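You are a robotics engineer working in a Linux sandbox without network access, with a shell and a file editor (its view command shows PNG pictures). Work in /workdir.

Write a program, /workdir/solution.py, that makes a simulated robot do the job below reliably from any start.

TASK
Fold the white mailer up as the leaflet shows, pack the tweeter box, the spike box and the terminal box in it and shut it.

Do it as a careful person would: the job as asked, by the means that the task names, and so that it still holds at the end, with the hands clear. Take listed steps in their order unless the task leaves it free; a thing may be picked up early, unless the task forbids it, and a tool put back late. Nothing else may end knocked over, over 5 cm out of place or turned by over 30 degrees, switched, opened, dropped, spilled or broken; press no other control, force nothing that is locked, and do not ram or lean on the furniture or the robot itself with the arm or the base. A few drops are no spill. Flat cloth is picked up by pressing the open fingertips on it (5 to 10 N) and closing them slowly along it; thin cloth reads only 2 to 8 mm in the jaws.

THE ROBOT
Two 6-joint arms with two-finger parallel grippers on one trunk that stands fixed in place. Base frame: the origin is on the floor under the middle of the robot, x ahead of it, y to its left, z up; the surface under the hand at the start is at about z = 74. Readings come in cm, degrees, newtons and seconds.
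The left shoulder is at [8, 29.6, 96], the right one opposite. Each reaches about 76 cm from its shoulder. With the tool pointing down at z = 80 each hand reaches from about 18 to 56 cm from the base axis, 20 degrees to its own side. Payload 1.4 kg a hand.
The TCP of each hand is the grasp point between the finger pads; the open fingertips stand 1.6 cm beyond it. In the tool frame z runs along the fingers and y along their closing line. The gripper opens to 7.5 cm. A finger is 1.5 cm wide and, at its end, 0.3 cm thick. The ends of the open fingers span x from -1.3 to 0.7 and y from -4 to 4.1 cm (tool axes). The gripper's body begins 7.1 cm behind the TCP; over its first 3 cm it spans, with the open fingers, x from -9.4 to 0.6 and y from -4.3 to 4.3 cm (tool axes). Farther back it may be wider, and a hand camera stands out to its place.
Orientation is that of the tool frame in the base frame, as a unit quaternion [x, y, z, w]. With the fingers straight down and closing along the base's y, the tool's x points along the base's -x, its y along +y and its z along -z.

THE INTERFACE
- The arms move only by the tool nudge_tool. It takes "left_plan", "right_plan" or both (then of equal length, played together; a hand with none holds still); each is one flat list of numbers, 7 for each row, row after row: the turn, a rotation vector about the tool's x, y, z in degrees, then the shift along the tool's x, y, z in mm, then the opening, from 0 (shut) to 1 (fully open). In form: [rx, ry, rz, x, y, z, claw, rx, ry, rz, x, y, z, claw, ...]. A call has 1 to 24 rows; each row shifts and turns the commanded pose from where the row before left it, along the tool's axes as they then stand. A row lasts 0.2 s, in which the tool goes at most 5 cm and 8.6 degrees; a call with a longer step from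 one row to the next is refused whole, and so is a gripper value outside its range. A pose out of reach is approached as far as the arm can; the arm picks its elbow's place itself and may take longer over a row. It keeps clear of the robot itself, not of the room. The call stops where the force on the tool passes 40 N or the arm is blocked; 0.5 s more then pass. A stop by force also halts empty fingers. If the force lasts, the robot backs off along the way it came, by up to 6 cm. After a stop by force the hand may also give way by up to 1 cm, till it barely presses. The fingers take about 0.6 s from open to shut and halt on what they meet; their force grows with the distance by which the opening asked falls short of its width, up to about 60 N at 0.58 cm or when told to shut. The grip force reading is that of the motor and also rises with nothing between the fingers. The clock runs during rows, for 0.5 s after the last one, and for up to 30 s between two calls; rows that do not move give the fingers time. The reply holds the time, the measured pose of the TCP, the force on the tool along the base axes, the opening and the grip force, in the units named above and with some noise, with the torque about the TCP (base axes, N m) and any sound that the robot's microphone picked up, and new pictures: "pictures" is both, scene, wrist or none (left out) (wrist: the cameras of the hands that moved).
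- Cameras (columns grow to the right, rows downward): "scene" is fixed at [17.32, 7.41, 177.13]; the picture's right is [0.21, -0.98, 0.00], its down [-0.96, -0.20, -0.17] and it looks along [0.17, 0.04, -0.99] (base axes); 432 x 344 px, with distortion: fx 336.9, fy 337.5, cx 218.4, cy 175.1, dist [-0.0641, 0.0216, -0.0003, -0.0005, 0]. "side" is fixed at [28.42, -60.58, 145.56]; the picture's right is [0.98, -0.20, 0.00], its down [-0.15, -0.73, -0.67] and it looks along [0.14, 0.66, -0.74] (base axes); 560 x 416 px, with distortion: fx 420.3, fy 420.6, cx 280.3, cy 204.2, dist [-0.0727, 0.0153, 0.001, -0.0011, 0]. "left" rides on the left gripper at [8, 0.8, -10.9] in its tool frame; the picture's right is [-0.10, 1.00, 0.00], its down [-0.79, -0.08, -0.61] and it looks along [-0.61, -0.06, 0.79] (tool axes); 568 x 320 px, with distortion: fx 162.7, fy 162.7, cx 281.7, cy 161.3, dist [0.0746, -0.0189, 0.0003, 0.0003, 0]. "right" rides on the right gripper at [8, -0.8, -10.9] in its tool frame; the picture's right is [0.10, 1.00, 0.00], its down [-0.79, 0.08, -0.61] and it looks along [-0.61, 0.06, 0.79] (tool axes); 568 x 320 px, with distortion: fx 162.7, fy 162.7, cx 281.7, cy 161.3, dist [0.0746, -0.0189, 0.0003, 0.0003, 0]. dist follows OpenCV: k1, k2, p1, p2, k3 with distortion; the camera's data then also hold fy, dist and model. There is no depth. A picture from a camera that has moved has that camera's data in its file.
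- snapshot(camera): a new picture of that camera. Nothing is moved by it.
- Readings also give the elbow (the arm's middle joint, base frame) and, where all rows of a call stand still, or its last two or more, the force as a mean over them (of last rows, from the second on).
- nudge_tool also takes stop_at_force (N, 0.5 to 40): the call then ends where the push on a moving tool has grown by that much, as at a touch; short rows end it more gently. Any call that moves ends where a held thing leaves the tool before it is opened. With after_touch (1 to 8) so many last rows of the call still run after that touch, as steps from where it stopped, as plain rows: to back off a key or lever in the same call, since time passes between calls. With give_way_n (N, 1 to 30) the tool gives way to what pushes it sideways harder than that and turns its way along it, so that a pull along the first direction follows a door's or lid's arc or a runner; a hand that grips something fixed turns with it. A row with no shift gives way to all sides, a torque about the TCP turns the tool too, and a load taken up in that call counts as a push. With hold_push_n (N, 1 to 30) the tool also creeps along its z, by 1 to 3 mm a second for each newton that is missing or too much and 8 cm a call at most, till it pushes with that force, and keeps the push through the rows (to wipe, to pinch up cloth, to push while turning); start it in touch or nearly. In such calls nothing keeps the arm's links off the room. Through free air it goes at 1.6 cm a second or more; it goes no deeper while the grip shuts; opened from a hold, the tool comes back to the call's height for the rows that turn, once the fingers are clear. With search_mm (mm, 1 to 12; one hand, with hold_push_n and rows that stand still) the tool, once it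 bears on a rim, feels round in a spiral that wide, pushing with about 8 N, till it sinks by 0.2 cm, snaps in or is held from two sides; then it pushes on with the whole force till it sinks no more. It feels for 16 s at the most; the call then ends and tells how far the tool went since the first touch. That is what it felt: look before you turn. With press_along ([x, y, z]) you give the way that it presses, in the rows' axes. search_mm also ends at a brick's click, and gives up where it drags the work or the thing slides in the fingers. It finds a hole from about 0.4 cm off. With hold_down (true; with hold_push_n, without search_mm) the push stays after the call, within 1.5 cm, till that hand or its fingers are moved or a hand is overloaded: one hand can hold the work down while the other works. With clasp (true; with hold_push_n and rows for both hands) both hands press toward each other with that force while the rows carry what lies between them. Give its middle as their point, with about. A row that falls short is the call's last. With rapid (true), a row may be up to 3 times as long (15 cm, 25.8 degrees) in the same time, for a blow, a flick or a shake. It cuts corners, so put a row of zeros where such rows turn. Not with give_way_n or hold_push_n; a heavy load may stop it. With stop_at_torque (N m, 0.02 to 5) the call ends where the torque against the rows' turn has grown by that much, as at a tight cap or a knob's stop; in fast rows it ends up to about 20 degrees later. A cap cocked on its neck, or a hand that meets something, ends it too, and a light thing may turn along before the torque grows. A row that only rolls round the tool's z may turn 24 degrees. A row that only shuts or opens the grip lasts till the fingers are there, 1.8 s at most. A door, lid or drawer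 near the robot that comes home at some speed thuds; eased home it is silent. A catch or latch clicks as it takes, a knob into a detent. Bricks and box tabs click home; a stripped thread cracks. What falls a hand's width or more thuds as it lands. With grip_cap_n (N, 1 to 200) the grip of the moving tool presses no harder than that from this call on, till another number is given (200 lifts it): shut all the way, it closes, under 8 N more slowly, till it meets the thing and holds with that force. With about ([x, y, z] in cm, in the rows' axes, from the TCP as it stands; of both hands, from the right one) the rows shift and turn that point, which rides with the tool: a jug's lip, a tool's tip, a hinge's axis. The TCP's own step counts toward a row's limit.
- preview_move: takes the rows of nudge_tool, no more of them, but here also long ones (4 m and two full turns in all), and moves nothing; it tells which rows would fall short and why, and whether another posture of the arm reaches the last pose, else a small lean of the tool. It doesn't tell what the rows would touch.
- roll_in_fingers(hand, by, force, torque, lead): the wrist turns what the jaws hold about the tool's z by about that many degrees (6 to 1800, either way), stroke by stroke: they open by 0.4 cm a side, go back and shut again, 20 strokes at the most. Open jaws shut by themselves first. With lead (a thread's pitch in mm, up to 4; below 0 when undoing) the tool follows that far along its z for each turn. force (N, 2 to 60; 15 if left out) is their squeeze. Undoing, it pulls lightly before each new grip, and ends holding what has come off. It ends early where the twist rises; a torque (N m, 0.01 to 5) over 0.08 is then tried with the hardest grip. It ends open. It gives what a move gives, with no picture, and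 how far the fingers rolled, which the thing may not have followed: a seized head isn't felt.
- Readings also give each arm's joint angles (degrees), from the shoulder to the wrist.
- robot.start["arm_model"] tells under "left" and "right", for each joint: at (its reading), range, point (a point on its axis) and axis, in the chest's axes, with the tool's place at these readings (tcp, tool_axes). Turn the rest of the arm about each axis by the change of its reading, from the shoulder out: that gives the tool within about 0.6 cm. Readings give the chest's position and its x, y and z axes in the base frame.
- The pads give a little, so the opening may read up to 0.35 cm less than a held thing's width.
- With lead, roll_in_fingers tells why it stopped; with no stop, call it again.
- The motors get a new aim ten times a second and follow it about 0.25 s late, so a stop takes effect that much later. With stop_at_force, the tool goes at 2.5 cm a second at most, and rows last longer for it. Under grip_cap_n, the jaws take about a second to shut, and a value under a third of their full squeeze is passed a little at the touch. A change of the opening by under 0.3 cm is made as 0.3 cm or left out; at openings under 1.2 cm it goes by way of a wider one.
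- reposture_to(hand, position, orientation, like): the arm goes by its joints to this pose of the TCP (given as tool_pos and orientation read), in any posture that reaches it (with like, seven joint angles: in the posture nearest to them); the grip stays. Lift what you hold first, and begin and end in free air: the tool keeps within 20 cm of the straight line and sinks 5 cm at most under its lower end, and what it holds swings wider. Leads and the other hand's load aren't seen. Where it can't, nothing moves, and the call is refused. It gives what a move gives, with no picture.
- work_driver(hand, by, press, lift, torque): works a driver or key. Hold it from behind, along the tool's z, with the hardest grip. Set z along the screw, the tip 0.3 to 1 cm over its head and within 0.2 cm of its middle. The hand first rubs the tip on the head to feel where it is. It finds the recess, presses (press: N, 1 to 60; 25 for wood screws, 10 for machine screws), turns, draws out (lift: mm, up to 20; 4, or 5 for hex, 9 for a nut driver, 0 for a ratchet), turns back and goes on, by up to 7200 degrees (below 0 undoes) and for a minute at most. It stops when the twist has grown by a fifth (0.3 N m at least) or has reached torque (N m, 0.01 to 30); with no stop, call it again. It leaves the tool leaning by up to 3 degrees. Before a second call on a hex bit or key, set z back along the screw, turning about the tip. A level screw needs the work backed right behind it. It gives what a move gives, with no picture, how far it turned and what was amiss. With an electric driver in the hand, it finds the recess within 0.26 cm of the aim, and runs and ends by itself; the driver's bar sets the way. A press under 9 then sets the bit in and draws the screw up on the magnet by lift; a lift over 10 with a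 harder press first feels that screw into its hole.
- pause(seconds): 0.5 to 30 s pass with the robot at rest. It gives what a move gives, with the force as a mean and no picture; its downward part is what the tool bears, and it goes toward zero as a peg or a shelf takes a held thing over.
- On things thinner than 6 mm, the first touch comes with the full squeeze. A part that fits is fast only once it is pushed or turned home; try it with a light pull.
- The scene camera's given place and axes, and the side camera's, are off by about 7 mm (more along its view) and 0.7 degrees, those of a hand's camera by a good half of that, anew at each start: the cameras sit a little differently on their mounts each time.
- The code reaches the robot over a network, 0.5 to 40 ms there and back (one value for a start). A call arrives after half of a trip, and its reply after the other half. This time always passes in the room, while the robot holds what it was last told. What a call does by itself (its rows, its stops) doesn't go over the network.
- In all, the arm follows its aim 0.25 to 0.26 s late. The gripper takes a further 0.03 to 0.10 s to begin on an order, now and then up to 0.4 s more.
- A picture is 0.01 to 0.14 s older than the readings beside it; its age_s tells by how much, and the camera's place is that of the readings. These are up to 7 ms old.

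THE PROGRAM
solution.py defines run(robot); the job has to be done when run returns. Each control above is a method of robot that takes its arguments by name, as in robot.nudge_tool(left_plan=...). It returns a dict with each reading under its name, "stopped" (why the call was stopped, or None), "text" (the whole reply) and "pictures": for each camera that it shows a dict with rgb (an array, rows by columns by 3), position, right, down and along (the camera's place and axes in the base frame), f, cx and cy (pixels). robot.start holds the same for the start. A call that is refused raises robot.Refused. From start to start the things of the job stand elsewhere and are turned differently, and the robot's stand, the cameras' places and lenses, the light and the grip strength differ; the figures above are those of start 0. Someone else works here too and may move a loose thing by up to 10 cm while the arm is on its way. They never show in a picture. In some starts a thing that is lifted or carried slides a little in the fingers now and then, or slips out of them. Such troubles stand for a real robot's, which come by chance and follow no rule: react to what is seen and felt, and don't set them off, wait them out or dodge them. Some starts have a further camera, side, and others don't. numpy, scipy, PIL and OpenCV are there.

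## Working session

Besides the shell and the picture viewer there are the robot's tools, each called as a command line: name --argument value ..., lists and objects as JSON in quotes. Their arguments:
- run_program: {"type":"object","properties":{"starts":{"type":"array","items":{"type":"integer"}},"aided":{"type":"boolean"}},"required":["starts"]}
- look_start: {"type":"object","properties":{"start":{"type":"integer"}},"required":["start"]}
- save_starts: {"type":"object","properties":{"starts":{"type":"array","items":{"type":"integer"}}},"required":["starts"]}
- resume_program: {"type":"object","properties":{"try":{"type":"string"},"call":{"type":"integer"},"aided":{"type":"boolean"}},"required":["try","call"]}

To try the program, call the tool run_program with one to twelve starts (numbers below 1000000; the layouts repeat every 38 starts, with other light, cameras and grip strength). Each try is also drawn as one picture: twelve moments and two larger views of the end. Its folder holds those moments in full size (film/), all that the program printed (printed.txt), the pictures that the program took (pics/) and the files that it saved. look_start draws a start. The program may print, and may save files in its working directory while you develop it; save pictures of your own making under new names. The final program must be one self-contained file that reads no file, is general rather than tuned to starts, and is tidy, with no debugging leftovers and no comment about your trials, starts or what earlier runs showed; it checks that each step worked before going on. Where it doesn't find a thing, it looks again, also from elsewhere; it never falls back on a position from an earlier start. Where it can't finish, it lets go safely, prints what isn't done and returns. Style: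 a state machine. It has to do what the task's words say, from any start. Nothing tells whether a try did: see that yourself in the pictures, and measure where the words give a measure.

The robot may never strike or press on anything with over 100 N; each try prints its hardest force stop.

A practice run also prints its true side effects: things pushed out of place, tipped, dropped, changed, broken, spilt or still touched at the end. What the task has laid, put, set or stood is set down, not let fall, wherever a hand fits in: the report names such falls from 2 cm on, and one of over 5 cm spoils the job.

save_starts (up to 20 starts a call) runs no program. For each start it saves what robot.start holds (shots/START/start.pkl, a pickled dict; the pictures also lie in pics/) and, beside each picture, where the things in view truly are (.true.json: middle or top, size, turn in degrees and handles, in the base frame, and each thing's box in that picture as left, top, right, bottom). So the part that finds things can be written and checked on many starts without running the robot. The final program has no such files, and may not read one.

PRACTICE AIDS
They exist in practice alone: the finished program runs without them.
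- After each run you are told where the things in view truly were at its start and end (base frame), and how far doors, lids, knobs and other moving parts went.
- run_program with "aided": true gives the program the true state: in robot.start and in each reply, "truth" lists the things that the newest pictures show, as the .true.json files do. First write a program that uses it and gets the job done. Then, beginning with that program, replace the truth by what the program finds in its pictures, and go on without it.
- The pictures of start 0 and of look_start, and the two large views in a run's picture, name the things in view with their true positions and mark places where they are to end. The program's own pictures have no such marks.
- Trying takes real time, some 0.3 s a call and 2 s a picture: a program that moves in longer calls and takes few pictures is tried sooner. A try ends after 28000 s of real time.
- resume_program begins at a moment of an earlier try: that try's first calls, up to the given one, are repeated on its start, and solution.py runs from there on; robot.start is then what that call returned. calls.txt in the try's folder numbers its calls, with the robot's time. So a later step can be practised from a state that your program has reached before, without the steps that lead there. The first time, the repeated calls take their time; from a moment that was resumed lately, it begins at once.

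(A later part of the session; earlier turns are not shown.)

run_program --starts '[212,213,214,215,216,217,218,219,220,221,222,223]'

```text
start 212: the program ran to its end; ended at 863 s after 539 calls; force stops 0; side effects: none; picture: runs/153_start212/film.png
truly, at the start (base frame, cm): white mailer middle [33.1, -0.4, 74.1], turned -83.0 degrees; tweeter box middle [29.0, 45.1, 74.9], turned -101.0 degrees; white mailer inside top [33.5, -0.3, 74.3], turned -83.0 degrees; spike box middle [29.6, -32.2, 74.8], turned 34.0 degrees; terminal box middle [47.8, -26.8, 74.8], turned 146.0 degrees; white mailer left outer wall middle [31.3, 13.5, 74.1], turned to -0.0 degrees (shut 90.0, open 0.0); white mailer left wall top middle [30.8, 17.5, 74.1], turned to 0.0 degrees (shut 90.0, open 0.0); white mailer right outer wall middle [34.9, -14.3, 74.1], turned to -0.0 degrees (shut 90.0, open 0.0); white mailer right front ear middle [25.4, -14.1, 74.1], turned to -0.0 degrees (shut 90.0, open 0.0); white mailer right wall top middle [35.4, -18.2, 74.1], turned to 0.0 degrees (shut 90.0, open 0.0); white mailer left front ear middle [22.2, 11.0, 74.1], turned to -0.0 degrees (shut 90.0, open 0.0); white mailer left inner wall middle [30.3, 21.4, 74.1], turned to 0.0 degrees (shut 90.0, open 0.0); white mailer left back ear middle [40.9, 13.4, 74.1], turned to 0.0 degrees (shut 90.0, open 0.0); white mailer right inner wall middle [36.0, -22.1, 74.1], turned to 0.0 degrees (shut 90.0, open 0.0); white mailer front wall middle [23.7, -1.6, 74.1], turned to -0.0 degrees (shut 90.0, open 0.0); white mailer right back ear middle [44.1, -11.7, 74.1], turned to 0.0 degrees (shut 90.0, open 0.0)
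truly, at the end (base frame, cm): white mailer right wall top middle [38.6, -10.2, 81.5], turned to 88.1 degrees (shut 90.0, open 0.0); white mailer left wall top middle [38.8, 9.8, 81.5], turned to 88.8 degrees (shut 90.0, open 0.0); white mailer right outer wall middle [38.6, -10.5, 77.8], turned to 89.6 degrees (shut 90.0, open 0.0); white mailer left outer wall middle [38.8, 10.2, 77.8], turned to 89.6 degrees (shut 90.0, open 0.0); white mailer right inner wall middle [38.6, -9.8, 77.9], turned to 91.4 degrees (shut 90.0, open 0.0); white mailer left inner wall middle [38.8, 9.5, 77.9], turned to 90.7 degrees (shut 90.0, open 0.0); white mailer left lid wing middle [39.0, 9.0, 78.5], turned to 91.4 degrees (shut 90.0, open 0.0); white mailer right lid wing middle [38.8, -9.2, 78.5], turned to 92.8 degrees (shut 90.0, open 0.0); white mailer lid middle [38.8, -0.2, 81.2], turned to 91.3 degrees (shut 90.0, open 0.0); white mailer front wall middle [32.8, -0.1, 77.8], turned to 89.3 degrees (shut 90.0, open 0.0); red plug middle [43.8, -55.6, 74.7], turned -90.0 degrees; red lead middle [31.4, -58.0, 74.3]; white mailer back wall middle [44.6, -0.2, 77.8], turned to 91.0 degrees (shut 90.0, open 0.0); red plug middle [43.8, -60.4, 74.7], turned -90.0 degrees; test amplifier middle [58.5, -60.5, 77.7], turned -90.0 degrees
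truly, parts that move: white mailer left outer wall turns from 90 (shut) to 0 (open) degrees: -0 at the start, -0.1 to 90.4 on the way, 89.6 at the end; white mailer left wall top turns from 90 (shut) to 0 (open) degrees: 0 at the start, -0.4 to 90.4 on the way, 88.8 at the end; white mailer right outer wall turns from 90 (shut) to 0 (open) degrees: -0 at the start, -0.1 to 90.4 on the way, 89.6 at the end; white mailer right front ear turns from 90 (shut) to 0 (open) degrees: -0 at the start, -41.3 to 161.1 on the way, 89.5 at the end; white mailer right wall top turns from 90 (shut) to 0 (open) degrees: 0 at the start, -0.6 to 90.5 on the way, 88.1 at the end; white mailer left front ear turns from 90 (shut) to 0 (open) degrees: -0 at the start, -41.3 to 153.6 on the way, 89.5 at the end; white mailer left inner wall turns from 90 (shut) to 0 (open) degrees: 0 at the start, 0 to 132.1 on the way, 90.7 at the end; white mailer left back ear turns from 90 (shut) to 0 (open) degrees: 0 at the start, -72.8 to 154.3 on the way, 89.5 at the end
The mailer is folded, packed and shut.

start 213: the program ran to its end; ended at 919 s after 618 calls; force stops 0; side effects: none; picture: runs/153_start213/film.png
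truly, at the start (base frame, cm): white mailer middle [51.0, 17.0, 74.1], turned 42.0 degrees; tweeter box middle [42.4, 53.2, 74.9], turned 56.0 degrees; white mailer inside top [50.7, 17.3, 74.3], turned 42.0 degrees; spike box middle [50.7, -18.9, 74.8], turned 72.0 degrees; terminal box middle [63.0, -5.5, 74.8], turned -98.0 degrees; white mailer left lid wing middle [29.4, 23.0, 74.1], turned to 0.0 degrees (shut 90.0, open 0.0); white mailer left back ear middle [35.3, 15.5, 74.1], turned to 0.0 degrees (shut 90.0, open 0.0); white mailer lid middle [38.2, 31.0, 74.1], turned to -0.0 degrees (shut 90.0, open 0.0); white mailer back wall middle [44.5, 24.1, 74.1], turned to -0.0 degrees (shut 90.0, open 0.0); white mailer tuck flap middle [32.2, 37.7, 74.1], turned to -0.0 degrees (shut 90.0, open 0.0); white mailer left inner wall middle [34.8, 2.3, 74.1], turned to 0.0 degrees (shut 90.0, open 0.0); white mailer left outer wall middle [40.6, 7.6, 74.1], turned to -0.0 degrees (shut 90.0, open 0.0); white mailer left wall top middle [37.7, 4.9, 74.1], turned to 0.0 degrees (shut 90.0, open 0.0); white mailer right lid wing middle [47.1, 39.1, 74.1], turned to 0.0 degrees (shut 90.0, open 0.0); white mailer right back ear middle [54.0, 32.5, 74.1], turned to 0.0 degrees (shut 90.0, open 0.0); white mailer left front ear middle [48.0, 1.6, 74.1], turned to -0.0 degrees (shut 90.0, open 0.0)
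truly, at the end (base frame, cm): white mailer right wall top middle [42.2, -10.3, 81.5], turned to 87.7 degrees (shut 90.0, open 0.0); white mailer left wall top middle [42.0, 9.7, 81.5], turned to 87.8 degrees (shut 90.0, open 0.0); white mailer right outer wall middle [42.2, -10.6, 77.8], turned to 89.6 degrees (shut 90.0, open 0.0); white mailer left outer wall middle [42.0, 10.1, 77.8], turned to 89.6 degrees (shut 90.0, open 0.0); white mailer right inner wall middle [42.2, -9.9, 77.9], turned to 91.7 degrees (shut 90.0, open 0.0); white mailer right lid wing middle [42.3, -9.3, 78.5], turned to 93.4 degrees (shut 90.0, open 0.0); white mailer left inner wall middle [42.0, 9.4, 77.9], turned to 91.7 degrees (shut 90.0, open 0.0); white mailer left lid wing middle [42.1, 8.8, 78.5], turned to 92.0 degrees (shut 90.0, open 0.0); white mailer lid middle [42.1, -0.3, 81.2], turned to 91.3 degrees (shut 90.0, open 0.0); red lead middle [46.4, -53.0, 74.3]; white mailer front wall middle [36.1, -0.3, 77.8], turned to 89.3 degrees (shut 90.0, open 0.0); white mailer back wall middle [47.9, -0.2, 77.8], turned to 91.0 degrees (shut 90.0, open 0.0); red plug middle [58.8, -50.6, 74.7], turned -90.0 degrees; red plug middle [58.8, -55.4, 74.7], turned -90.0 degrees
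truly, parts that move: white mailer left lid wing turns from 90 (shut) to 0 (open) degrees: 0 at the start, 0 to 166.4 on the way, 92 at the end; white mailer left back ear turns from 90 (shut) to 0 (open) degrees: 0 at the start, -71.2 to 159.3 on the way, 89.5 at the end; white mailer lid turns from 90 (shut) to 0 (open) degrees: -0 at the start, -40.6 to 91.3 on the way, 91.3 at the end; white mailer back wall turns from 90 (shut) to 0 (open) degrees: -0 at the start, -0 to 159.3 on the way, 91 at the end; white mailer tuck flap turns from 90 (shut) to 0 (open) degrees: -0 at the start, -4.1 to 118 on the way, 88.4 at the end; white mailer left inner wall turns from 90 (shut) to 0 (open) degrees: 0 at the start, 0 to 132.4 on the way, 91.7 at the end; white mailer left outer wall turns from 90 (shut) to 0 (open) degrees: -0 at the start, -12.7 to 90.4 on the way, 89.6 at the end; white mailer left wall top turns from 90 (shut) to 0 (open) degrees: 0 at the start, -0.6 to 90.8 on the way, 87.8 at the end
The mailer is folded, packed and shut.

start 214: the program ran to its end; ended at 982 s after 688 calls; force stops 0; side effects: none; picture: runs/153_start214/film.png
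truly, at the start (base frame, cm): white mailer middle [29.2, 10.9, 74.1], turned -94.0 degrees; tweeter box middle [24.1, 39.3, 74.9], turned -47.0 degrees; white mailer inside top [29.6, 10.9, 74.3], turned -94.0 degrees; spike box middle [40.3, -29.3, 74.8], turned -136.0 degrees; terminal box middle [53.2, -22.4, 74.8], turned 88.0 degrees; white mailer right wall top middle [27.9, -7.0, 74.1], turned to 0.0 degrees (shut 90.0, open 0.0); white mailer right inner wall middle [27.6, -11.0, 74.1], turned to 0.0 degrees (shut 90.0, open 0.0); white mailer left outer wall middle [30.3, 24.8, 74.1], turned to -0.0 degrees (shut 90.0, open 0.0); white mailer left back ear middle [39.6, 22.8, 74.1], turned to 0.0 degrees (shut 90.0, open 0.0); white mailer right outer wall middle [28.2, -3.1, 74.1], turned to -0.0 degrees (shut 90.0, open 0.0); white mailer right back ear middle [37.6, -2.4, 74.1], turned to 0.0 degrees (shut 90.0, open 0.0); white mailer left wall top middle [30.6, 28.8, 74.1], turned to 0.0 degrees (shut 90.0, open 0.0); white mailer back wall middle [38.8, 10.2, 74.1], turned to -0.0 degrees (shut 90.0, open 0.0); white mailer left inner wall middle [30.9, 32.7, 74.1], turned to 0.0 degrees (shut 90.0, open 0.0); white mailer left front ear middle [20.8, 24.2, 74.1], turned to -0.0 degrees (shut 90.0, open 0.0); white mailer left lid wing middle [49.0, 21.3, 74.1], turned to 0.0 degrees (shut 90.0, open 0.0)
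truly, at the end (base frame, cm): white mailer middle [39.3, 0.4, 74.1], turned -89.0 degrees; white mailer right wall top middle [39.6, -9.6, 81.5], turned to 88.3 degrees (shut 90.0, open 0.0); white mailer left wall top middle [39.1, 10.4, 81.5], turned to 88.4 degrees (shut 90.0, open 0.0); white mailer right outer wall middle [39.6, -9.9, 77.8], turned to 89.6 degrees (shut 90.0, open 0.0); white mailer left outer wall middle [39.1, 10.8, 77.8], turned to 89.6 degrees (shut 90.0, open 0.0); white mailer right inner wall middle [39.6, -9.2, 77.9], turned to 91.2 degrees (shut 90.0, open 0.0); white mailer right lid wing middle [39.7, -8.7, 78.5], turned to 92.3 degrees (shut 90.0, open 0.0); white mailer left inner wall middle [39.1, 10.1, 77.9], turned to 91.1 degrees (shut 90.0, open 0.0); white mailer left lid wing middle [39.3, 9.6, 78.5], turned to 91.7 degrees (shut 90.0, open 0.0); red plug middle [43.8, -50.6, 74.7], turned -90.0 degrees; red lead middle [31.4, -53.0, 74.3]; white mailer lid middle [39.4, 0.4, 81.2], turned to 91.3 degrees (shut 90.0, open 0.0); white mailer front wall middle [33.4, 0.3, 77.8], turned to 89.3 degrees (shut 90.0, open 0.0); red plug middle [43.8, -55.4, 74.7], turned -90.0 degrees; white mailer back wall middle [45.2, 0.6, 77.8], turned to 91.0 degrees (shut 90.0, open 0.0); test amplifier middle [58.5, -55.5, 77.7], turned -90.0 degrees
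truly, parts that move: white mailer right wall top turns from 90 (shut) to 0 (open) degrees: 0 at the start, -0.5 to 91 on the way, 88.3 at the end; white mailer right inner wall turns from 90 (shut) to 0 (open) degrees: 0 at the start, 0 to 131.8 on the way, 91.2 at the end; white mailer left outer wall turns from 90 (shut) to 0 (open) degrees: -0 at the start, -0.1 to 90.4 on the way, 89.6 at the end; white mailer left back ear turns from 90 (shut) to 0 (open) degrees: 0 at the start, -73.6 to 156.3 on the way, 89.5 at the end; white mailer right outer wall turns from 90 (shut) to 0 (open) degrees: -0 at the start, -0.1 to 90.4 on the way, 89.6 at the end; white mailer right back ear turns from 90 (shut) to 0 (open) degrees: 0 at the start, -73.6 to 159.3 on the way, 89.5 at the end; white mailer left wall top turns from 90 (shut) to 0 (open) degrees: 0 at the start, -0.5 to 90.3 on the way, 88.4 at the end; white mailer back wall turns from 90 (shut) to 0 (open) degrees: -0 at the start, -0 to 160 on the way, 91 at the end
pack: the spike box has moved
The mailer is folded, packed and shut.

start 215: the program ran to its end; ended at 849 s after 534 calls; force stops 0; side effects: none; picture: runs/153_start215/film.png
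truly, at the start (base frame, cm): white mailer middle [29.2, -3.5, 74.1], turned -102.0 degrees; tweeter box middle [32.3, 35.4, 74.9], turned 160.0 degrees; white mailer inside top [29.6, -3.6, 74.3], turned -102.0 degrees; spike box middle [30.0, -36.7, 74.8], turned 110.0 degrees; terminal box middle [56.9, -39.1, 74.8], turned 147.0 degrees; white mailer left outer wall middle [32.0, 10.2, 74.1], turned to -0.0 degrees (shut 90.0, open 0.0); white mailer left wall top middle [32.8, 14.1, 74.1], turned to 0.0 degrees (shut 90.0, open 0.0); white mailer left back ear middle [41.0, 7.0, 74.1], turned to 0.0 degrees (shut 90.0, open 0.0); white mailer right back ear middle [35.8, -17.8, 74.1], turned to 0.0 degrees (shut 90.0, open 0.0); white mailer left front ear middle [22.5, 10.8, 74.1], turned to -0.0 degrees (shut 90.0, open 0.0); white mailer left inner wall middle [33.6, 17.9, 74.1], turned to 0.0 degrees (shut 90.0, open 0.0); white mailer right inner wall middle [24.8, -25.0, 74.1], turned to 0.0 degrees (shut 90.0, open 0.0); white mailer right wall top middle [25.5, -21.1, 74.1], turned to 0.0 degrees (shut 90.0, open 0.0); white mailer right lid wing middle [45.3, -19.0, 74.1], turned to 0.0 degrees (shut 90.0, open 0.0); white mailer back wall middle [38.5, -5.5, 74.1], turned to -0.0 degrees (shut 90.0, open 0.0); white mailer right outer wall middle [26.4, -17.2, 74.1], turned to -0.0 degrees (shut 90.0, open 0.0)
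truly, at the end (base frame, cm): white mailer right wall top middle [39.1, -10.1, 81.5], turned to 86.8 degrees (shut 90.0, open 0.0); white mailer left wall top middle [39.1, 10.0, 81.5], turned to 88.3 degrees (shut 90.0, open 0.0); white mailer right outer wall middle [39.1, -10.4, 77.8], turned to 89.6 degrees (shut 90.0, open 0.0); white mailer left outer wall middle [39.1, 10.3, 77.8], turned to 89.6 degrees (shut 90.0, open 0.0); white mailer right inner wall middle [39.1, -9.7, 77.9], turned to 92.6 degrees (shut 90.0, open 0.0); white mailer right lid wing middle [39.3, -9.1, 78.5], turned to 93.2 degrees (shut 90.0, open 0.0); white mailer left inner wall middle [39.1, 9.6, 77.9], turned to 91.1 degrees (shut 90.0, open 0.0); white mailer left lid wing middle [39.3, 9.1, 78.5], turned to 92.1 degrees (shut 90.0, open 0.0); white mailer lid middle [39.1, 0.0, 81.2], turned to 91.3 degrees (shut 90.0, open 0.0); white mailer front wall middle [33.2, 0.0, 77.8], turned to 89.3 degrees (shut 90.0, open 0.0); white mailer tuck flap middle [33.5, 0.0, 77.7], turned to 88.4 degrees (shut 90.0, open 0.0); white mailer back wall middle [45.0, 0.0, 77.8], turned to 91.0 degrees (shut 90.0, open 0.0); red plug middle [43.8, -60.6, 74.7], turned -90.0 degrees; red lead middle [31.4, -63.0, 74.3]; red plug middle [43.8, -65.4, 74.7], turned -90.0 degrees
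truly, parts that move: white mailer left outer wall turns from 90 (shut) to 0 (open) degrees: -0 at the start, -0.1 to 90.4 on the way, 89.6 at the end; white mailer left wall top turns from 90 (shut) to 0 (open) degrees: 0 at the start, -0.6 to 90.8 on the way, 88.3 at the end; white mailer left back ear turns from 90 (shut) to 0 (open) degrees: 0 at the start, -73.4 to 152 on the way, 89.5 at the end; white mailer right back ear turns from 90 (shut) to 0 (open) degrees: 0 at the start, -73.4 to 158.3 on the way, 89.5 at the end; white mailer left front ear turns from 90 (shut) to 0 (open) degrees: -0 at the start, -59 to 152.6 on the way, 89.5 at the end; white mailer left inner wall turns from 90 (shut) to 0 (open) degrees: 0 at the start, 0 to 130.6 on the way, 91.1 at the end; white mailer right inner wall turns from 90 (shut) to 0 (open) degrees: 0 at the start, 0 to 131.1 on the way, 92.6 at the end; white mailer right wall top turns from 90 (shut) to 0 (open) degrees: 0 at the start, -0.6 to 90.3 on the way, 86.8 at the end
The mailer is folded, packed and shut.

start 216: the program ran to its end; ended at 939 s after 634 calls; force stops 0; side effects: none; picture: runs/153_start216/film.png
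truly, at the start (base frame, cm): white mailer middle [27.1, 9.8, 74.1], turned -94.0 degrees; tweeter box middle [24.7, 43.1, 74.9], turned -5.0 degrees; white mailer inside top [27.5, 9.8, 74.3], turned -94.0 degrees; spike box middle [33.2, -30.6, 74.8], turned -93.0 degrees; terminal box middle [35.9, -16.9, 74.8], turned 94.0 degrees; white mailer right outer wall middle [26.2, -4.2, 74.1], turned to -0.0 degrees (shut 90.0, open 0.0); white mailer right wall top middle [25.9, -8.1, 74.1], turned to 0.0 degrees (shut 90.0, open 0.0); white mailer right inner wall middle [25.7, -12.0, 74.1], turned to 0.0 degrees (shut 90.0, open 0.0); white mailer right back ear middle [35.7, -3.4, 74.1], turned to 0.0 degrees (shut 90.0, open 0.0); white mailer right front ear middle [16.9, -2.2, 74.1], turned to -0.0 degrees (shut 90.0, open 0.0); white mailer back wall middle [36.6, 9.2, 74.1], turned to -0.0 degrees (shut 90.0, open 0.0); white mailer right lid wing middle [45.2, -3.3, 74.1], turned to 0.0 degrees (shut 90.0, open 0.0); white mailer front wall middle [17.6, 10.4, 74.1], turned to -0.0 degrees (shut 90.0, open 0.0); white mailer left outer wall middle [28.0, 23.8, 74.1], turned to -0.0 degrees (shut 90.0, open 0.0); white mailer left back ear middle [37.3, 21.8, 74.1], turned to 0.0 degrees (shut 90.0, open 0.0); white mailer left wall top middle [28.2, 27.8, 74.1], turned to 0.0 degrees (shut 90.0, open 0.0)
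truly, at the end (base frame, cm): white mailer right wall top middle [39.6, -9.5, 81.5], turned to 87.3 degrees (shut 90.0, open 0.0); white mailer left wall top middle [39.1, 10.5, 81.5], turned to 87.9 degrees (shut 90.0, open 0.0); white mailer right outer wall middle [39.6, -9.8, 77.8], turned to 89.6 degrees (shut 90.0, open 0.0); white mailer left outer wall middle [39.1, 10.9, 77.8], turned to 89.6 degrees (shut 90.0, open 0.0); white mailer right inner wall middle [39.6, -9.1, 77.9], turned to 92.2 degrees (shut 90.0, open 0.0); white mailer right lid wing middle [39.7, -8.5, 78.5], turned to 93.6 degrees (shut 90.0, open 0.0); white mailer left inner wall middle [39.1, 10.2, 77.9], turned to 91.6 degrees (shut 90.0, open 0.0); white mailer left lid wing middle [39.3, 9.6, 78.5], turned to 92.2 degrees (shut 90.0, open 0.0); red plug middle [43.8, -50.6, 74.7], turned -90.0 degrees; red lead middle [31.4, -53.0, 74.3]; white mailer lid middle [39.4, 0.5, 81.2], turned to 91.3 degrees (shut 90.0, open 0.0); white mailer front wall middle [33.4, 0.4, 77.8], turned to 89.3 degrees (shut 90.0, open 0.0); red plug middle [43.8, -55.4, 74.7], turned -90.0 degrees; white mailer back wall middle [45.2, 0.6, 77.8], turned to 91.0 degrees (shut 90.0, open 0.0); test amplifier middle [58.5, -55.5, 77.7], turned -90.0 degrees
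truly, parts that move: white mailer right outer wall turns from 90 (shut) to 0 (open) degrees: -0 at the start, -0.1 to 90.4 on the way, 89.6 at the end; white mailer right wall top turns from 90 (shut) to 0 (open) degrees: 0 at the start, -0.7 to 90.6 on the way, 87.3 at the end; white mailer right inner wall turns from 90 (shut) to 0 (open) degrees: 0 at the start, 0 to 128.8 on the way, 92.2 at the end; white mailer right back ear turns from 90 (shut) to 0 (open) degrees: 0 at the start, -72.7 to 153.5 on the way, 89.5 at the end; white mailer right front ear turns from 90 (shut) to 0 (open) degrees: -0 at the start, -28.1 to 151.9 on the way, 89.5 at the end; white mailer back wall turns from 90 (shut) to 0 (open) degrees: -0 at the start, -0 to 159.7 on the way, 91 at the end; white mailer right lid wing turns from 90 (shut) to 0 (open) degrees: 0 at the start, 0 to 167.4 on the way, 93.6 at the end; white mailer front wall turns from 90 (shut) to 0 (open) degrees: -0 at the start, -0 to 147.4 on the way, 89.3 at the end
pack: the tweeter box has moved
The mailer is folded, packed and shut.

start 217: the program ran to its end; ended at 1106 s after 679 calls; force stops 0; side effects: none; picture: runs/153_start217/film.png
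truly, at the start (base frame, cm): white mailer middle [30.1, 6.2, 74.1], turned -99.0 degrees; tweeter box middle [41.8, 37.3, 74.9], turned -43.0 degrees; white mailer inside top [30.5, 6.2, 74.3], turned -99.0 degrees; spike box middle [31.1, -32.8, 74.8], turned -104.0 degrees; terminal box middle [39.9, -20.6, 74.8], turned 5.0 degrees; white mailer right inner wall middle [26.8, -15.4, 74.1], turned to 0.0 degrees (shut 90.0, open 0.0); white mailer right back ear middle [37.5, -7.7, 74.1], turned to 0.0 degrees (shut 90.0, open 0.0); white mailer right wall top middle [27.4, -11.5, 74.1], turned to 0.0 degrees (shut 90.0, open 0.0); white mailer right outer wall middle [28.0, -7.6, 74.1], turned to -0.0 degrees (shut 90.0, open 0.0); white mailer left outer wall middle [32.3, 20.1, 74.1], turned to -0.0 degrees (shut 90.0, open 0.0); white mailer left front ear middle [22.8, 20.2, 74.1], turned to -0.0 degrees (shut 90.0, open 0.0); white mailer left wall top middle [32.9, 24.0, 74.1], turned to 0.0 degrees (shut 90.0, open 0.0); white mailer right lid wing middle [47.0, -8.4, 74.1], turned to 0.0 degrees (shut 90.0, open 0.0); white mailer left back ear middle [41.4, 17.3, 74.1], turned to 0.0 degrees (shut 90.0, open 0.0); white mailer front wall middle [20.7, 7.7, 74.1], turned to -0.0 degrees (shut 90.0, open 0.0); white mailer left inner wall middle [33.5, 27.9, 74.1], turned to 0.0 degrees (shut 90.0, open 0.0)
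truly, at the end (base frame, cm): white mailer right wall top middle [39.3, -10.7, 81.5], turned to 89.0 degrees (shut 90.0, open 0.0); white mailer left wall top middle [39.3, 9.3, 81.5], turned to 89.1 degrees (shut 90.0, open 0.0); white mailer right outer wall middle [39.3, -11.1, 77.8], turned to 89.6 degrees (shut 90.0, open 0.0); white mailer left outer wall middle [39.3, 9.6, 77.8], turned to 89.6 degrees (shut 90.0, open 0.0); white mailer right inner wall middle [39.3, -10.4, 77.9], turned to 90.4 degrees (shut 90.0, open 0.0); white mailer right lid wing middle [39.4, -9.7, 78.5], turned to 94.9 degrees (shut 90.0, open 0.0); white mailer left inner wall middle [39.3, 8.9, 77.9], turned to 90.3 degrees (shut 90.0, open 0.0); white mailer left lid wing middle [39.5, 8.1, 78.5], turned to 97.7 degrees (shut 90.0, open 0.0); white mailer lid middle [39.3, -0.7, 81.2], turned to 91.3 degrees (shut 90.0, open 0.0); white mailer front wall middle [33.3, -0.7, 77.8], turned to 89.3 degrees (shut 90.0, open 0.0); white mailer tuck flap middle [33.6, -0.7, 77.7], turned to 88.4 degrees (shut 90.0, open 0.0); red plug middle [43.8, -55.6, 74.7], turned -90.0 degrees; white mailer back wall middle [45.1, -0.7, 77.8], turned to 91.0 degrees (shut 90.0, open 0.0); red lead middle [31.4, -58.0, 74.3]; red plug middle [43.8, -60.4, 74.7], turned -90.0 degrees; test amplifier middle [58.5, -60.5, 77.7], turned -90.0 degrees
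truly, parts that move: white mailer right inner wall turns from 90 (shut) to 0 (open) degrees: 0 at the start, 0 to 131.3 on the way, 90.4 at the end; white mailer right back ear turns from 90 (shut) to 0 (open) degrees: 0 at the start, -72.5 to 158.2 on the way, 89.5 at the end; white mailer right wall top turns from 90 (shut) to 0 (open) degrees: 0 at the start, -0.6 to 91 on the way, 89 at the end; white mailer right outer wall turns from 90 (shut) to 0 (open) degrees: -0 at the start, -0 to 90.4 on the way, 89.6 at the end; white mailer left outer wall turns from 90 (shut) to 0 (open) degrees: -0 at the start, -0 to 90.4 on the way, 89.6 at the end; white mailer left front ear turns from 90 (shut) to 0 (open) degrees: -0 at the start, -69.9 to 155.7 on the way, 89.5 at the end; white mailer left wall top turns from 90 (shut) to 0 (open) degrees: 0 at the start, -0.6 to 90.8 on the way, 89.1 at the end; white mailer right lid wing turns from 90 (shut) to 0 (open) degrees: 0 at the start, 0 to 167.6 on the way, 94.9 at the end
The mailer is folded, packed and shut.

start 218: the program ran to its end; ended at 945 s after 648 calls; force stops 0; side effects: none; picture: runs/153_start218/film.png
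truly, at the start (base frame, cm): white mailer middle [35.5, 1.8, 74.1], turned -90.0 degrees; tweeter box middle [50.2, 34.7, 74.9], turned 11.0 degrees; white mailer inside top [35.9, 1.8, 74.3], turned -90.0 degrees; spike box middle [58.6, -23.6, 74.8], turned 80.0 degrees; terminal box middle [41.7, -29.9, 74.8], turned 43.0 degrees; white mailer left outer wall middle [35.4, 15.8, 74.1], turned to -0.0 degrees (shut 90.0, open 0.0); white mailer left wall top middle [35.4, 19.8, 74.1], turned to 0.0 degrees (shut 90.0, open 0.0); white mailer left inner wall middle [35.4, 23.7, 74.1], turned to 0.0 degrees (shut 90.0, open 0.0); white mailer left back ear middle [44.8, 14.5, 74.1], turned to 0.0 degrees (shut 90.0, open 0.0); white mailer left front ear middle [26.0, 14.4, 74.1], turned to -0.0 degrees (shut 90.0, open 0.0); white mailer back wall middle [45.0, 1.8, 74.1], turned to -0.0 degrees (shut 90.0, open 0.0); white mailer front wall middle [25.9, 1.8, 74.1], turned to -0.0 degrees (shut 90.0, open 0.0); white mailer left lid wing middle [54.4, 13.8, 74.1], turned to 0.0 degrees (shut 90.0, open 0.0); red lead middle [36.4, -63.0, 74.3]; white mailer lid middle [54.4, 1.9, 74.1], turned to -0.0 degrees (shut 90.0, open 0.0); red plug middle [48.8, -60.6, 74.7], turned -90.0 degrees
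truly, at the end (base frame, cm): white mailer right wall top middle [40.0, -10.7, 81.5], turned to 87.3 degrees (shut 90.0, open 0.0); white mailer left wall top middle [40.2, 9.3, 81.5], turned to 88.5 degrees (shut 90.0, open 0.0); white mailer right outer wall middle [40.0, -11.1, 77.8], turned to 89.6 degrees (shut 90.0, open 0.0); white mailer left outer wall middle [40.2, 9.6, 77.8], turned to 89.6 degrees (shut 90.0, open 0.0); white mailer right inner wall middle [40.0, -10.4, 77.9], turned to 92.1 degrees (shut 90.0, open 0.0); white mailer right lid wing middle [40.1, -9.7, 78.5], turned to 93.7 degrees (shut 90.0, open 0.0); white mailer left inner wall middle [40.2, 8.9, 77.9], turned to 91.0 degrees (shut 90.0, open 0.0); white mailer left lid wing middle [40.3, 8.4, 78.5], turned to 91.7 degrees (shut 90.0, open 0.0); white mailer lid middle [40.1, -0.7, 81.2], turned to 91.3 degrees (shut 90.0, open 0.0); white mailer front wall middle [34.1, -0.6, 77.8], turned to 89.3 degrees (shut 90.0, open 0.0); white mailer back wall middle [45.9, -0.8, 77.8], turned to 91.0 degrees (shut 90.0, open 0.0); red plug middle [48.8, -60.6, 74.7], turned -90.0 degrees; red lead middle [36.4, -63.0, 74.3]; red plug middle [48.8, -65.4, 74.7], turned -90.0 degrees
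truly, parts that move: white mailer left outer wall turns from 90 (shut) to 0 (open) degrees: -0 at the start, -0 to 90.4 on the way, 89.6 at the end; white mailer left wall top turns from 90 (shut) to 0 (open) degrees: 0 at the start, -0.7 to 90.5 on the way, 88.5 at the end; white mailer left inner wall turns from 90 (shut) to 0 (open) degrees: 0 at the start, 0 to 132 on the way, 91 at the end; white mailer left back ear turns from 90 (shut) to 0 (open) degrees: 0 at the start, -71.5 to 151.8 on the way, 89.5 at the end; white mailer left front ear turns from 90 (shut) to 0 (open) degrees: -0 at the start, -33.2 to 154.4 on the way, 89.5 at the end; white mailer back wall turns from 90 (shut) to 0 (open) degrees: -0 at the start, -0 to 159.4 on the way, 91 at the end; white mailer front wall turns from 90 (shut) to 0 (open) degrees: -0 at the start, -0 to 148.7 on the way, 89.3 at the end; white mailer left lid wing turns from 90 (shut) to 0 (open) degrees: 0 at the start, 0 to 166.4 on the way, 91.7 at the end
park: the terminal box has moved
The mailer is folded, packed and shut.

start 219: the program ran to its end; ended at 868 s after 570 calls; force stops 0; side effects: none; picture: runs/153_start219/film.png
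truly, at the start (base frame, cm): white mailer middle [36.1, 11.4, 74.1], turned -60.0 degrees; tweeter box middle [51.2, 40.8, 74.9], turned -130.0 degrees; white mailer inside top [36.4, 11.6, 74.3], turned -60.0 degrees; spike box middle [41.5, -21.2, 74.8], turned -147.0 degrees; terminal box middle [29.5, -28.6, 74.8], turned -124.0 degrees; white mailer left outer wall middle [29.0, 23.5, 74.1], turned to -0.0 degrees (shut 90.0, open 0.0); white mailer left back ear middle [37.9, 27.0, 74.1], turned to 0.0 degrees (shut 90.0, open 0.0); white mailer left wall top middle [27.0, 26.9, 74.1], turned to 0.0 degrees (shut 90.0, open 0.0); white mailer left inner wall middle [25.1, 30.3, 74.1], turned to 0.0 degrees (shut 90.0, open 0.0); white mailer left front ear middle [21.6, 17.6, 74.1], turned to -0.0 degrees (shut 90.0, open 0.0); white mailer back wall middle [44.3, 16.2, 74.1], turned to -0.0 degrees (shut 90.0, open 0.0); white mailer front wall middle [27.8, 6.6, 74.1], turned to -0.0 degrees (shut 90.0, open 0.0); white mailer right front ear middle [34.2, -4.3, 74.1], turned to -0.0 degrees (shut 90.0, open 0.0); white mailer left lid wing middle [46.5, 31.2, 74.1], turned to 0.0 degrees (shut 90.0, open 0.0); white mailer lid middle [52.5, 20.9, 74.1], turned to -0.0 degrees (shut 90.0, open 0.0); white mailer right outer wall middle [43.1, -0.8, 74.1], turned to -0.0 degrees (shut 90.0, open 0.0)
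truly, at the end (base frame, cm): white mailer right wall top middle [39.5, -10.1, 81.5], turned to 89.0 degrees (shut 90.0, open 0.0); white mailer left wall top middle [39.4, 9.9, 81.5], turned to 87.7 degrees (shut 90.0, open 0.0); white mailer right outer wall middle [39.5, -10.5, 77.8], turned to 89.6 degrees (shut 90.0, open 0.0); white mailer left outer wall middle [39.4, 10.2, 77.8], turned to 89.6 degrees (shut 90.0, open 0.0); white mailer right inner wall middle [39.5, -9.8, 77.9], turned to 90.5 degrees (shut 90.0, open 0.0); white mailer right lid wing middle [39.6, -9.2, 78.5], turned to 93.1 degrees (shut 90.0, open 0.0); white mailer left inner wall middle [39.4, 9.5, 77.9], turned to 91.7 degrees (shut 90.0, open 0.0); white mailer left lid wing middle [39.6, 8.9, 78.5], turned to 92.7 degrees (shut 90.0, open 0.0); red plug middle [43.9, -50.5, 74.7], turned -90.0 degrees; red lead middle [31.4, -53.0, 74.3]; white mailer lid middle [39.5, -0.1, 81.2], turned to 91.3 degrees (shut 90.0, open 0.0); white mailer front wall middle [33.5, -0.1, 77.8], turned to 89.3 degrees (shut 90.0, open 0.0); red plug middle [43.9, -55.3, 74.7], turned -90.0 degrees; white mailer back wall middle [45.3, -0.1, 77.8], turned to 91.0 degrees (shut 90.0, open 0.0); test amplifier middle [58.5, -55.5, 77.7], turned -90.0 degrees
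truly, parts that move: white mailer left outer wall turns from 90 (shut) to 0 (open) degrees: -0 at the start, -0.1 to 90.4 on the way, 89.6 at the end; white mailer left back ear turns from 90 (shut) to 0 (open) degrees: 0 at the start, -72.9 to 153.9 on the way, 89.5 at the end; white mailer left wall top turns from 90 (shut) to 0 (open) degrees: 0 at the start, -0.5 to 90.6 on the way, 87.7 at the end; white mailer left inner wall turns from 90 (shut) to 0 (open) degrees: 0 at the start, 0 to 132.4 on the way, 91.7 at the end; white mailer left front ear turns from 90 (shut) to 0 (open) degrees: -0 at the start, -61.2 to 154.9 on the way, 89.5 at the end; white mailer back wall turns from 90 (shut) to 0 (open) degrees: -0 at the start, -0 to 159.8 on the way, 91 at the end; white mailer front wall turns from 90 (shut) to 0 (open) degrees: -0 at the start, -0 to 156.7 on the way, 89.3 at the end; white mailer right front ear turns from 90 (shut) to 0 (open) degrees: -0 at the start, -61.2 to 159.7 on the way, 89.5 at the end
The mailer is folded, packed and shut.

start 220: the program ran to its end; ended at 939 s after 607 calls; force stops 0; side effects: none; picture: runs/153_start220/film.png
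truly, at the start (base frame, cm): white mailer middle [41.0, -1.4, 74.1], turned -81.0 degrees; tweeter box middle [60.6, 22.2, 74.9], turned -71.0 degrees; white mailer inside top [41.4, -1.4, 74.3], turned -81.0 degrees; spike box middle [71.9, -34.5, 74.8], turned -118.0 degrees; terminal box middle [61.4, -31.1, 74.8], turned -124.0 degrees; white mailer left front ear middle [29.6, 9.5, 74.1], turned to -0.0 degrees (shut 90.0, open 0.0); white mailer left outer wall middle [38.7, 12.4, 74.1], turned to -0.0 degrees (shut 90.0, open 0.0); white mailer left wall top middle [38.0, 16.3, 74.1], turned to 0.0 degrees (shut 90.0, open 0.0); white mailer left inner wall middle [37.4, 20.2, 74.1], turned to 0.0 degrees (shut 90.0, open 0.0); red lead middle [41.4, -63.0, 74.3]; white mailer front wall middle [31.6, -3.0, 74.1], turned to -0.0 degrees (shut 90.0, open 0.0); white mailer left back ear middle [48.2, 12.6, 74.1], turned to 0.0 degrees (shut 90.0, open 0.0); white mailer back wall middle [50.4, 0.1, 74.1], turned to -0.0 degrees (shut 90.0, open 0.0); red plug middle [53.8, -60.6, 74.7], turned -90.0 degrees; red plug middle [53.8, -65.4, 74.7], turned -90.0 degrees; white mailer right front ear middle [33.7, -15.5, 74.1], turned to -0.0 degrees (shut 90.0, open 0.0)
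truly, at the end (base frame, cm): white mailer middle [38.7, 0.3, 74.1], turned -89.0 degrees; white mailer left wall top middle [38.5, 10.3, 81.5], turned to 87.6 degrees (shut 90.0, open 0.0); white mailer right wall top middle [38.8, -9.7, 81.5], turned to 87.8 degrees (shut 90.0, open 0.0); white mailer left outer wall middle [38.5, 10.6, 77.8], turned to 89.6 degrees (shut 90.0, open 0.0); white mailer right outer wall middle [38.8, -10.1, 77.8], turned to 89.6 degrees (shut 90.0, open 0.0); white mailer left inner wall middle [38.5, 9.9, 77.9], turned to 91.8 degrees (shut 90.0, open 0.0); white mailer left lid wing middle [38.7, 9.3, 78.5], turned to 93.2 degrees (shut 90.0, open 0.0); white mailer right inner wall middle [38.8, -9.4, 77.9], turned to 91.6 degrees (shut 90.0, open 0.0); white mailer right lid wing middle [39.0, -8.8, 78.5], turned to 92.9 degrees (shut 90.0, open 0.0); white mailer lid middle [38.7, 0.3, 81.2], turned to 91.3 degrees (shut 90.0, open 0.0); white mailer front wall middle [32.7, 0.2, 77.8], turned to 89.3 degrees (shut 90.0, open 0.0); white mailer tuck flap middle [33.0, 0.2, 77.7], turned to 88.4 degrees (shut 90.0, open 0.0); white mailer back wall middle [44.5, 0.4, 77.8], turned to 91.0 degrees (shut 90.0, open 0.0); red lead middle [41.4, -63.0, 74.3]; red plug middle [53.8, -60.6, 74.7], turned -90.0 degrees
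truly, parts that move: white mailer left front ear turns from 90 (shut) to 0 (open) degrees: -0 at the start, -30 to 156 on the way, 89.5 at the end; white mailer left outer wall turns from 90 (shut) to 0 (open) degrees: -0 at the start, -0 to 90.4 on the way, 89.6 at the end; white mailer left wall top turns from 90 (shut) to 0 (open) degrees: 0 at the start, -0.7 to 90.6 on the way, 87.6 at the end; white mailer left inner wall turns from 90 (shut) to 0 (open) degrees: 0 at the start, -0.1 to 132.1 on the way, 91.8 at the end; white mailer front wall turns from 90 (shut) to 0 (open) degrees: -0 at the start, -0 to 147.9 on the way, 89.3 at the end; white mailer left back ear turns from 90 (shut) to 0 (open) degrees: 0 at the start, -73.9 to 153.2 on the way, 89.5 at the end; white mailer back wall turns from 90 (shut) to 0 (open) degrees: -0 at the start, -0 to 160.1 on the way, 91 at the end; white mailer right front ear turns from 90 (shut) to 0 (open) degrees: -0 at the start, -30 to 156.6 on the way, 89.5 at the end
The mailer is folded, packed and shut.

start 221: the program ran to its end; ended at 939 s after 630 calls; force stops 0; side effects: none; picture: runs/153_start221/film.png
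truly, at the start (base frame, cm): white mailer middle [27.9, 3.9, 74.1], turned -106.0 degrees; tweeter box middle [29.0, 36.9, 74.9], turned -47.0 degrees; white mailer inside top [28.2, 3.8, 74.3], turned -106.0 degrees; spike box middle [44.8, -22.6, 74.8], turned -129.0 degrees; terminal box middle [60.3, -19.6, 74.8], turned -107.0 degrees; white mailer left outer wall middle [31.7, 17.3, 74.1], turned to -0.0 degrees (shut 90.0, open 0.0); red lead middle [31.4, -58.0, 74.3]; white mailer left wall top middle [32.8, 21.2, 74.1], turned to 0.0 degrees (shut 90.0, open 0.0); white mailer left back ear middle [40.4, 13.5, 74.1], turned to 0.0 degrees (shut 90.0, open 0.0); red plug middle [43.8, -55.6, 74.7], turned -90.0 degrees; white mailer left front ear middle [22.2, 18.6, 74.1], turned to -0.0 degrees (shut 90.0, open 0.0); white mailer back wall middle [37.1, 1.3, 74.1], turned to -0.0 degrees (shut 90.0, open 0.0); red plug middle [43.8, -60.4, 74.7], turned -90.0 degrees; white mailer left inner wall middle [33.8, 25.0, 74.1], turned to 0.0 degrees (shut 90.0, open 0.0); white mailer front wall middle [18.7, 6.5, 74.1], turned to -0.0 degrees (shut 90.0, open 0.0); white mailer left lid wing middle [49.3, 10.2, 74.1], turned to 0.0 degrees (shut 90.0, open 0.0)
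truly, at the end (base frame, cm): white mailer left wall top middle [39.5, 10.1, 81.5], turned to 87.4 degrees (shut 90.0, open 0.0); white mailer right wall top middle [39.6, -10.0, 81.5], turned to 87.2 degrees (shut 90.0, open 0.0); white mailer left outer wall middle [39.5, 10.4, 77.8], turned to 89.6 degrees (shut 90.0, open 0.0); white mailer right outer wall middle [39.6, -10.3, 77.8], turned to 89.6 degrees (shut 90.0, open 0.0); white mailer left inner wall middle [39.5, 9.7, 77.9], turned to 92.0 degrees (shut 90.0, open 0.0); white mailer right inner wall middle [39.6, -9.6, 77.9], turned to 92.2 degrees (shut 90.0, open 0.0); white mailer left lid wing middle [39.6, 9.1, 78.5], turned to 92.3 degrees (shut 90.0, open 0.0); white mailer right lid wing middle [39.7, -9.0, 78.5], turned to 93.2 degrees (shut 90.0, open 0.0); white mailer lid middle [39.5, 0.1, 81.2], turned to 91.3 degrees (shut 90.0, open 0.0); white mailer front wall middle [33.6, 0.0, 77.8], turned to 89.3 degrees (shut 90.0, open 0.0); red plug middle [43.8, -55.6, 74.7], turned -90.0 degrees; white mailer back wall middle [45.4, 0.1, 77.8], turned to 91.0 degrees (shut 90.0, open 0.0); red lead middle [31.4, -58.0, 74.3]; red plug middle [43.8, -60.4, 74.7], turned -90.0 degrees; test amplifier middle [58.5, -60.5, 77.7], turned -90.0 degrees
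truly, parts that move: white mailer left outer wall turns from 90 (shut) to 0 (open) degrees: -0 at the start, -0 to 90.4 on the way, 89.6 at the end; white mailer left wall top turns from 90 (shut) to 0 (open) degrees: 0 at the start, -0.7 to 88.9 on the way, 87.4 at the end; white mailer left back ear turns from 90 (shut) to 0 (open) degrees: 0 at the start, -72.4 to 151.4 on the way, 89.5 at the end; white mailer left front ear turns from 90 (shut) to 0 (open) degrees: -0 at the start, -53.7 to 155.2 on the way, 89.5 at the end; white mailer back wall turns from 90 (shut) to 0 (open) degrees: -0 at the start, -0 to 159.6 on the way, 91 at the end; white mailer left inner wall turns from 90 (shut) to 0 (open) degrees: 0 at the start, 0 to 132.6 on the way, 92 at the end; white mailer front wall turns from 90 (shut) to 0 (open) degrees: -0 at the start, -0 to 154.4 on the way, 89.3 at the end; white mailer left lid wing turns from 90 (shut) to 0 (open) degrees: 0 at the start, 0 to 167.3 on the way, 92.3 at the end
pack: the tweeter box has moved
The mailer is folded, packed and shut.

start 222: the program ran to its end; ended at 961 s after 621 calls; force stops 0; side effects: none; picture: runs/153_start222/film.png
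truly, at the start (base frame, cm): white mailer middle [39.4, 1.1, 74.1], turned -132.0 degrees; tweeter box middle [49.8, 31.8, 74.9], turned -29.0 degrees; white mailer inside top [39.7, 0.8, 74.3], turned -132.0 degrees; spike box middle [38.1, -29.0, 74.8], turned -127.0 degrees; terminal box middle [24.4, -41.8, 74.8], turned 110.0 degrees; white mailer front wall middle [32.4, 7.5, 74.1], turned to 0.0 degrees (shut 90.0, open 0.0); white mailer right back ear middle [37.8, -14.6, 74.1], turned to 0.0 degrees (shut 90.0, open 0.0); white mailer right wall top middle [27.3, -12.2, 74.1], turned to 0.0 degrees (shut 90.0, open 0.0); white mailer right lid wing middle [45.4, -20.5, 74.1], turned to 0.0 degrees (shut 90.0, open 0.0); white mailer right inner wall middle [24.6, -15.1, 74.1], turned to 0.0 degrees (shut 90.0, open 0.0); white mailer right outer wall middle [30.0, -9.3, 74.1], turned to -0.0 degrees (shut 90.0, open 0.0); white mailer left front ear middle [41.0, 16.8, 74.1], turned to -0.0 degrees (shut 90.0, open 0.0); white mailer right front ear middle [23.9, -1.9, 74.1], turned to -0.0 degrees (shut 90.0, open 0.0); white mailer left outer wall middle [48.8, 11.4, 74.1], turned to -0.0 degrees (shut 90.0, open 0.0); white mailer back wall middle [46.5, -5.4, 74.1], turned to -0.0 degrees (shut 90.0, open 0.0); white mailer lid middle [53.4, -11.7, 74.1], turned to -0.0 degrees (shut 90.0, open 0.0)
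truly, at the end (base frame, cm): white mailer right wall top middle [38.9, -10.2, 81.5], turned to 88.9 degrees (shut 90.0, open 0.0); white mailer left wall top middle [38.7, 9.9, 81.5], turned to 87.7 degrees (shut 90.0, open 0.0); white mailer right outer wall middle [38.9, -10.5, 77.8], turned to 89.6 degrees (shut 90.0, open 0.0); white mailer left outer wall middle [38.7, 10.2, 77.8], turned to 89.6 degrees (shut 90.0, open 0.0); white mailer right lid wing middle [39.1, -9.3, 78.5], turned to 91.4 degrees (shut 90.0, open 0.0); white mailer right inner wall middle [38.9, -9.8, 77.9], turned to 90.5 degrees (shut 90.0, open 0.0); white mailer left inner wall middle [38.7, 9.5, 77.9], turned to 91.8 degrees (shut 90.0, open 0.0); white mailer left lid wing middle [38.9, 8.9, 78.5], turned to 92.1 degrees (shut 90.0, open 0.0); white mailer lid middle [38.8, -0.2, 81.2], turned to 91.3 degrees (shut 90.0, open 0.0); white mailer front wall middle [32.9, -0.2, 77.8], turned to 89.3 degrees (shut 90.0, open 0.0); white mailer tuck flap middle [33.2, -0.2, 77.7], turned to 88.4 degrees (shut 90.0, open 0.0); white mailer back wall middle [44.6, -0.1, 77.8], turned to 91.0 degrees (shut 90.0, open 0.0); red plug middle [43.8, -60.6, 74.7], turned -90.0 degrees; red lead middle [31.4, -63.0, 74.3]; red plug middle [43.8, -65.4, 74.7], turned -90.0 degrees
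truly, parts that move: white mailer front wall turns from 90 (shut) to 0 (open) degrees: 0 at the start, 0 to 149 on the way, 89.3 at the end; white mailer right back ear turns from 90 (shut) to 0 (open) degrees: 0 at the start, -72.6 to 158.5 on the way, 89.5 at the end; white mailer right wall top turns from 90 (shut) to 0 (open) degrees: 0 at the start, -0.5 to 90.7 on the way, 88.9 at the end; white mailer right lid wing turns from 90 (shut) to 0 (open) degrees: 0 at the start, 0 to 165.4 on the way, 91.4 at the end; white mailer right inner wall turns from 90 (shut) to 0 (open) degrees: 0 at the start, 0 to 130.9 on the way, 90.5 at the end; white mailer right outer wall turns from 90 (shut) to 0 (open) degrees: -0 at the start, -0.1 to 90.4 on the way, 89.6 at the end; white mailer left front ear turns from 90 (shut) to 0 (open) degrees: -0 at the start, -34.6 to 154.8 on the way, 89.5 at the end; white mailer right front ear turns from 90 (shut) to 0 (open) degrees: -0 at the start, -34.6 to 159.1 on the way, 89.5 at the end
pack: stopped in row 6 (right hand): the held thing left the tool
The mailer is folded, packed and shut.

start 223: the program ran to its end; ended at 905 s after 584 calls; force stops 0; side effects: none; picture: runs/153_start223/film.png
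truly, at the start (base frame, cm): white mailer middle [40.4, 7.0, 74.1], turned -111.0 degrees; tweeter box middle [27.8, 41.0, 74.9], turned -69.0 degrees; white mailer inside top [40.8, 6.8, 74.3], turned -111.0 degrees; spike box middle [35.9, -23.0, 74.8], turned -70.0 degrees; terminal box middle [44.6, -21.6, 74.8], turned -100.0 degrees; white mailer left front ear middle [36.1, 22.2, 74.1], turned to -0.0 degrees (shut 90.0, open 0.0); white mailer front wall middle [31.5, 10.4, 74.1], turned to -0.0 degrees (shut 90.0, open 0.0); white mailer left outer wall middle [45.4, 20.1, 74.1], turned to -0.0 degrees (shut 90.0, open 0.0); white mailer left wall top middle [46.8, 23.8, 74.1], turned to 0.0 degrees (shut 90.0, open 0.0); white mailer left inner wall middle [48.2, 27.4, 74.1], turned to 0.0 degrees (shut 90.0, open 0.0); white mailer left back ear middle [53.7, 15.4, 74.1], turned to 0.0 degrees (shut 90.0, open 0.0); white mailer right wall top middle [33.9, -9.8, 74.1], turned to 0.0 degrees (shut 90.0, open 0.0); white mailer right inner wall middle [32.5, -13.5, 74.1], turned to 0.0 degrees (shut 90.0, open 0.0); white mailer back wall middle [49.3, 3.6, 74.1], turned to -0.0 degrees (shut 90.0, open 0.0); white mailer right front ear middle [27.1, -1.4, 74.1], turned to -0.0 degrees (shut 90.0, open 0.0); white mailer right outer wall middle [35.4, -6.1, 74.1], turned to -0.0 degrees (shut 90.0, open 0.0)
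truly, at the end (base frame, cm): white mailer right wall top middle [39.9, -10.0, 81.5], turned to 87.9 degrees (shut 90.0, open 0.0); white mailer left wall top middle [39.4, 10.0, 81.5], turned to 88.5 degrees (shut 90.0, open 0.0); white mailer right outer wall middle [39.9, -10.4, 77.8], turned to 89.6 degrees (shut 90.0, open 0.0); white mailer right inner wall middle [39.9, -9.7, 77.9], turned to 91.5 degrees (shut 90.0, open 0.0); white mailer right lid wing middle [40.0, -9.1, 78.5], turned to 91.4 degrees (shut 90.0, open 0.0); white mailer left outer wall middle [39.4, 10.3, 77.8], turned to 89.6 degrees (shut 90.0, open 0.0); white mailer left inner wall middle [39.4, 9.6, 77.9], turned to 90.9 degrees (shut 90.0, open 0.0); white mailer left lid wing middle [39.6, 9.0, 78.5], turned to 92.9 degrees (shut 90.0, open 0.0); red lead middle [36.4, -53.0, 74.3]; white mailer lid middle [39.6, 0.0, 81.2], turned to 91.3 degrees (shut 90.0, open 0.0); red plug middle [48.8, -50.6, 74.7], turned -90.0 degrees; white mailer front wall middle [33.7, -0.2, 77.8], turned to 89.3 degrees (shut 90.0, open 0.0); white mailer back wall middle [45.5, 0.1, 77.8], turned to 91.0 degrees (shut 90.0, open 0.0); red plug middle [48.8, -55.4, 74.7], turned -90.0 degrees; test amplifier middle [63.5, -55.5, 77.7], turned -90.0 degrees
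truly, parts that move: white mailer left front ear turns from 90 (shut) to 0 (open) degrees: -0 at the start, -30.2 to 153.6 on the way, 89.5 at the end; white mailer front wall turns from 90 (shut) to 0 (open) degrees: -0 at the start, -0 to 147.9 on the way, 89.3 at the end; white mailer left outer wall turns from 90 (shut) to 0 (open) degrees: -0 at the start, -0.1 to 90.4 on the way, 89.6 at the end; white mailer left wall top turns from 90 (shut) to 0 (open) degrees: 0 at the start, -0.5 to 91.2 on the way, 88.5 at the end; white mailer left inner wall turns from 90 (shut) to 0 (open) degrees: 0 at the start, 0 to 130.4 on the way, 90.9 at the end; white mailer left back ear turns from 90 (shut) to 0 (open) degrees: 0 at the start, -72.6 to 154.4 on the way, 89.5 at the end; white mailer right wall top turns from 90 (shut) to 0 (open) degrees: 0 at the start, -0.5 to 90.1 on the way, 87.9 at the end; white mailer right inner wall turns from 90 (shut) to 0 (open) degrees: 0 at the start, 0 to 130.4 on the way, 91.5 at the end
The mailer is folded, packed and shut.
```

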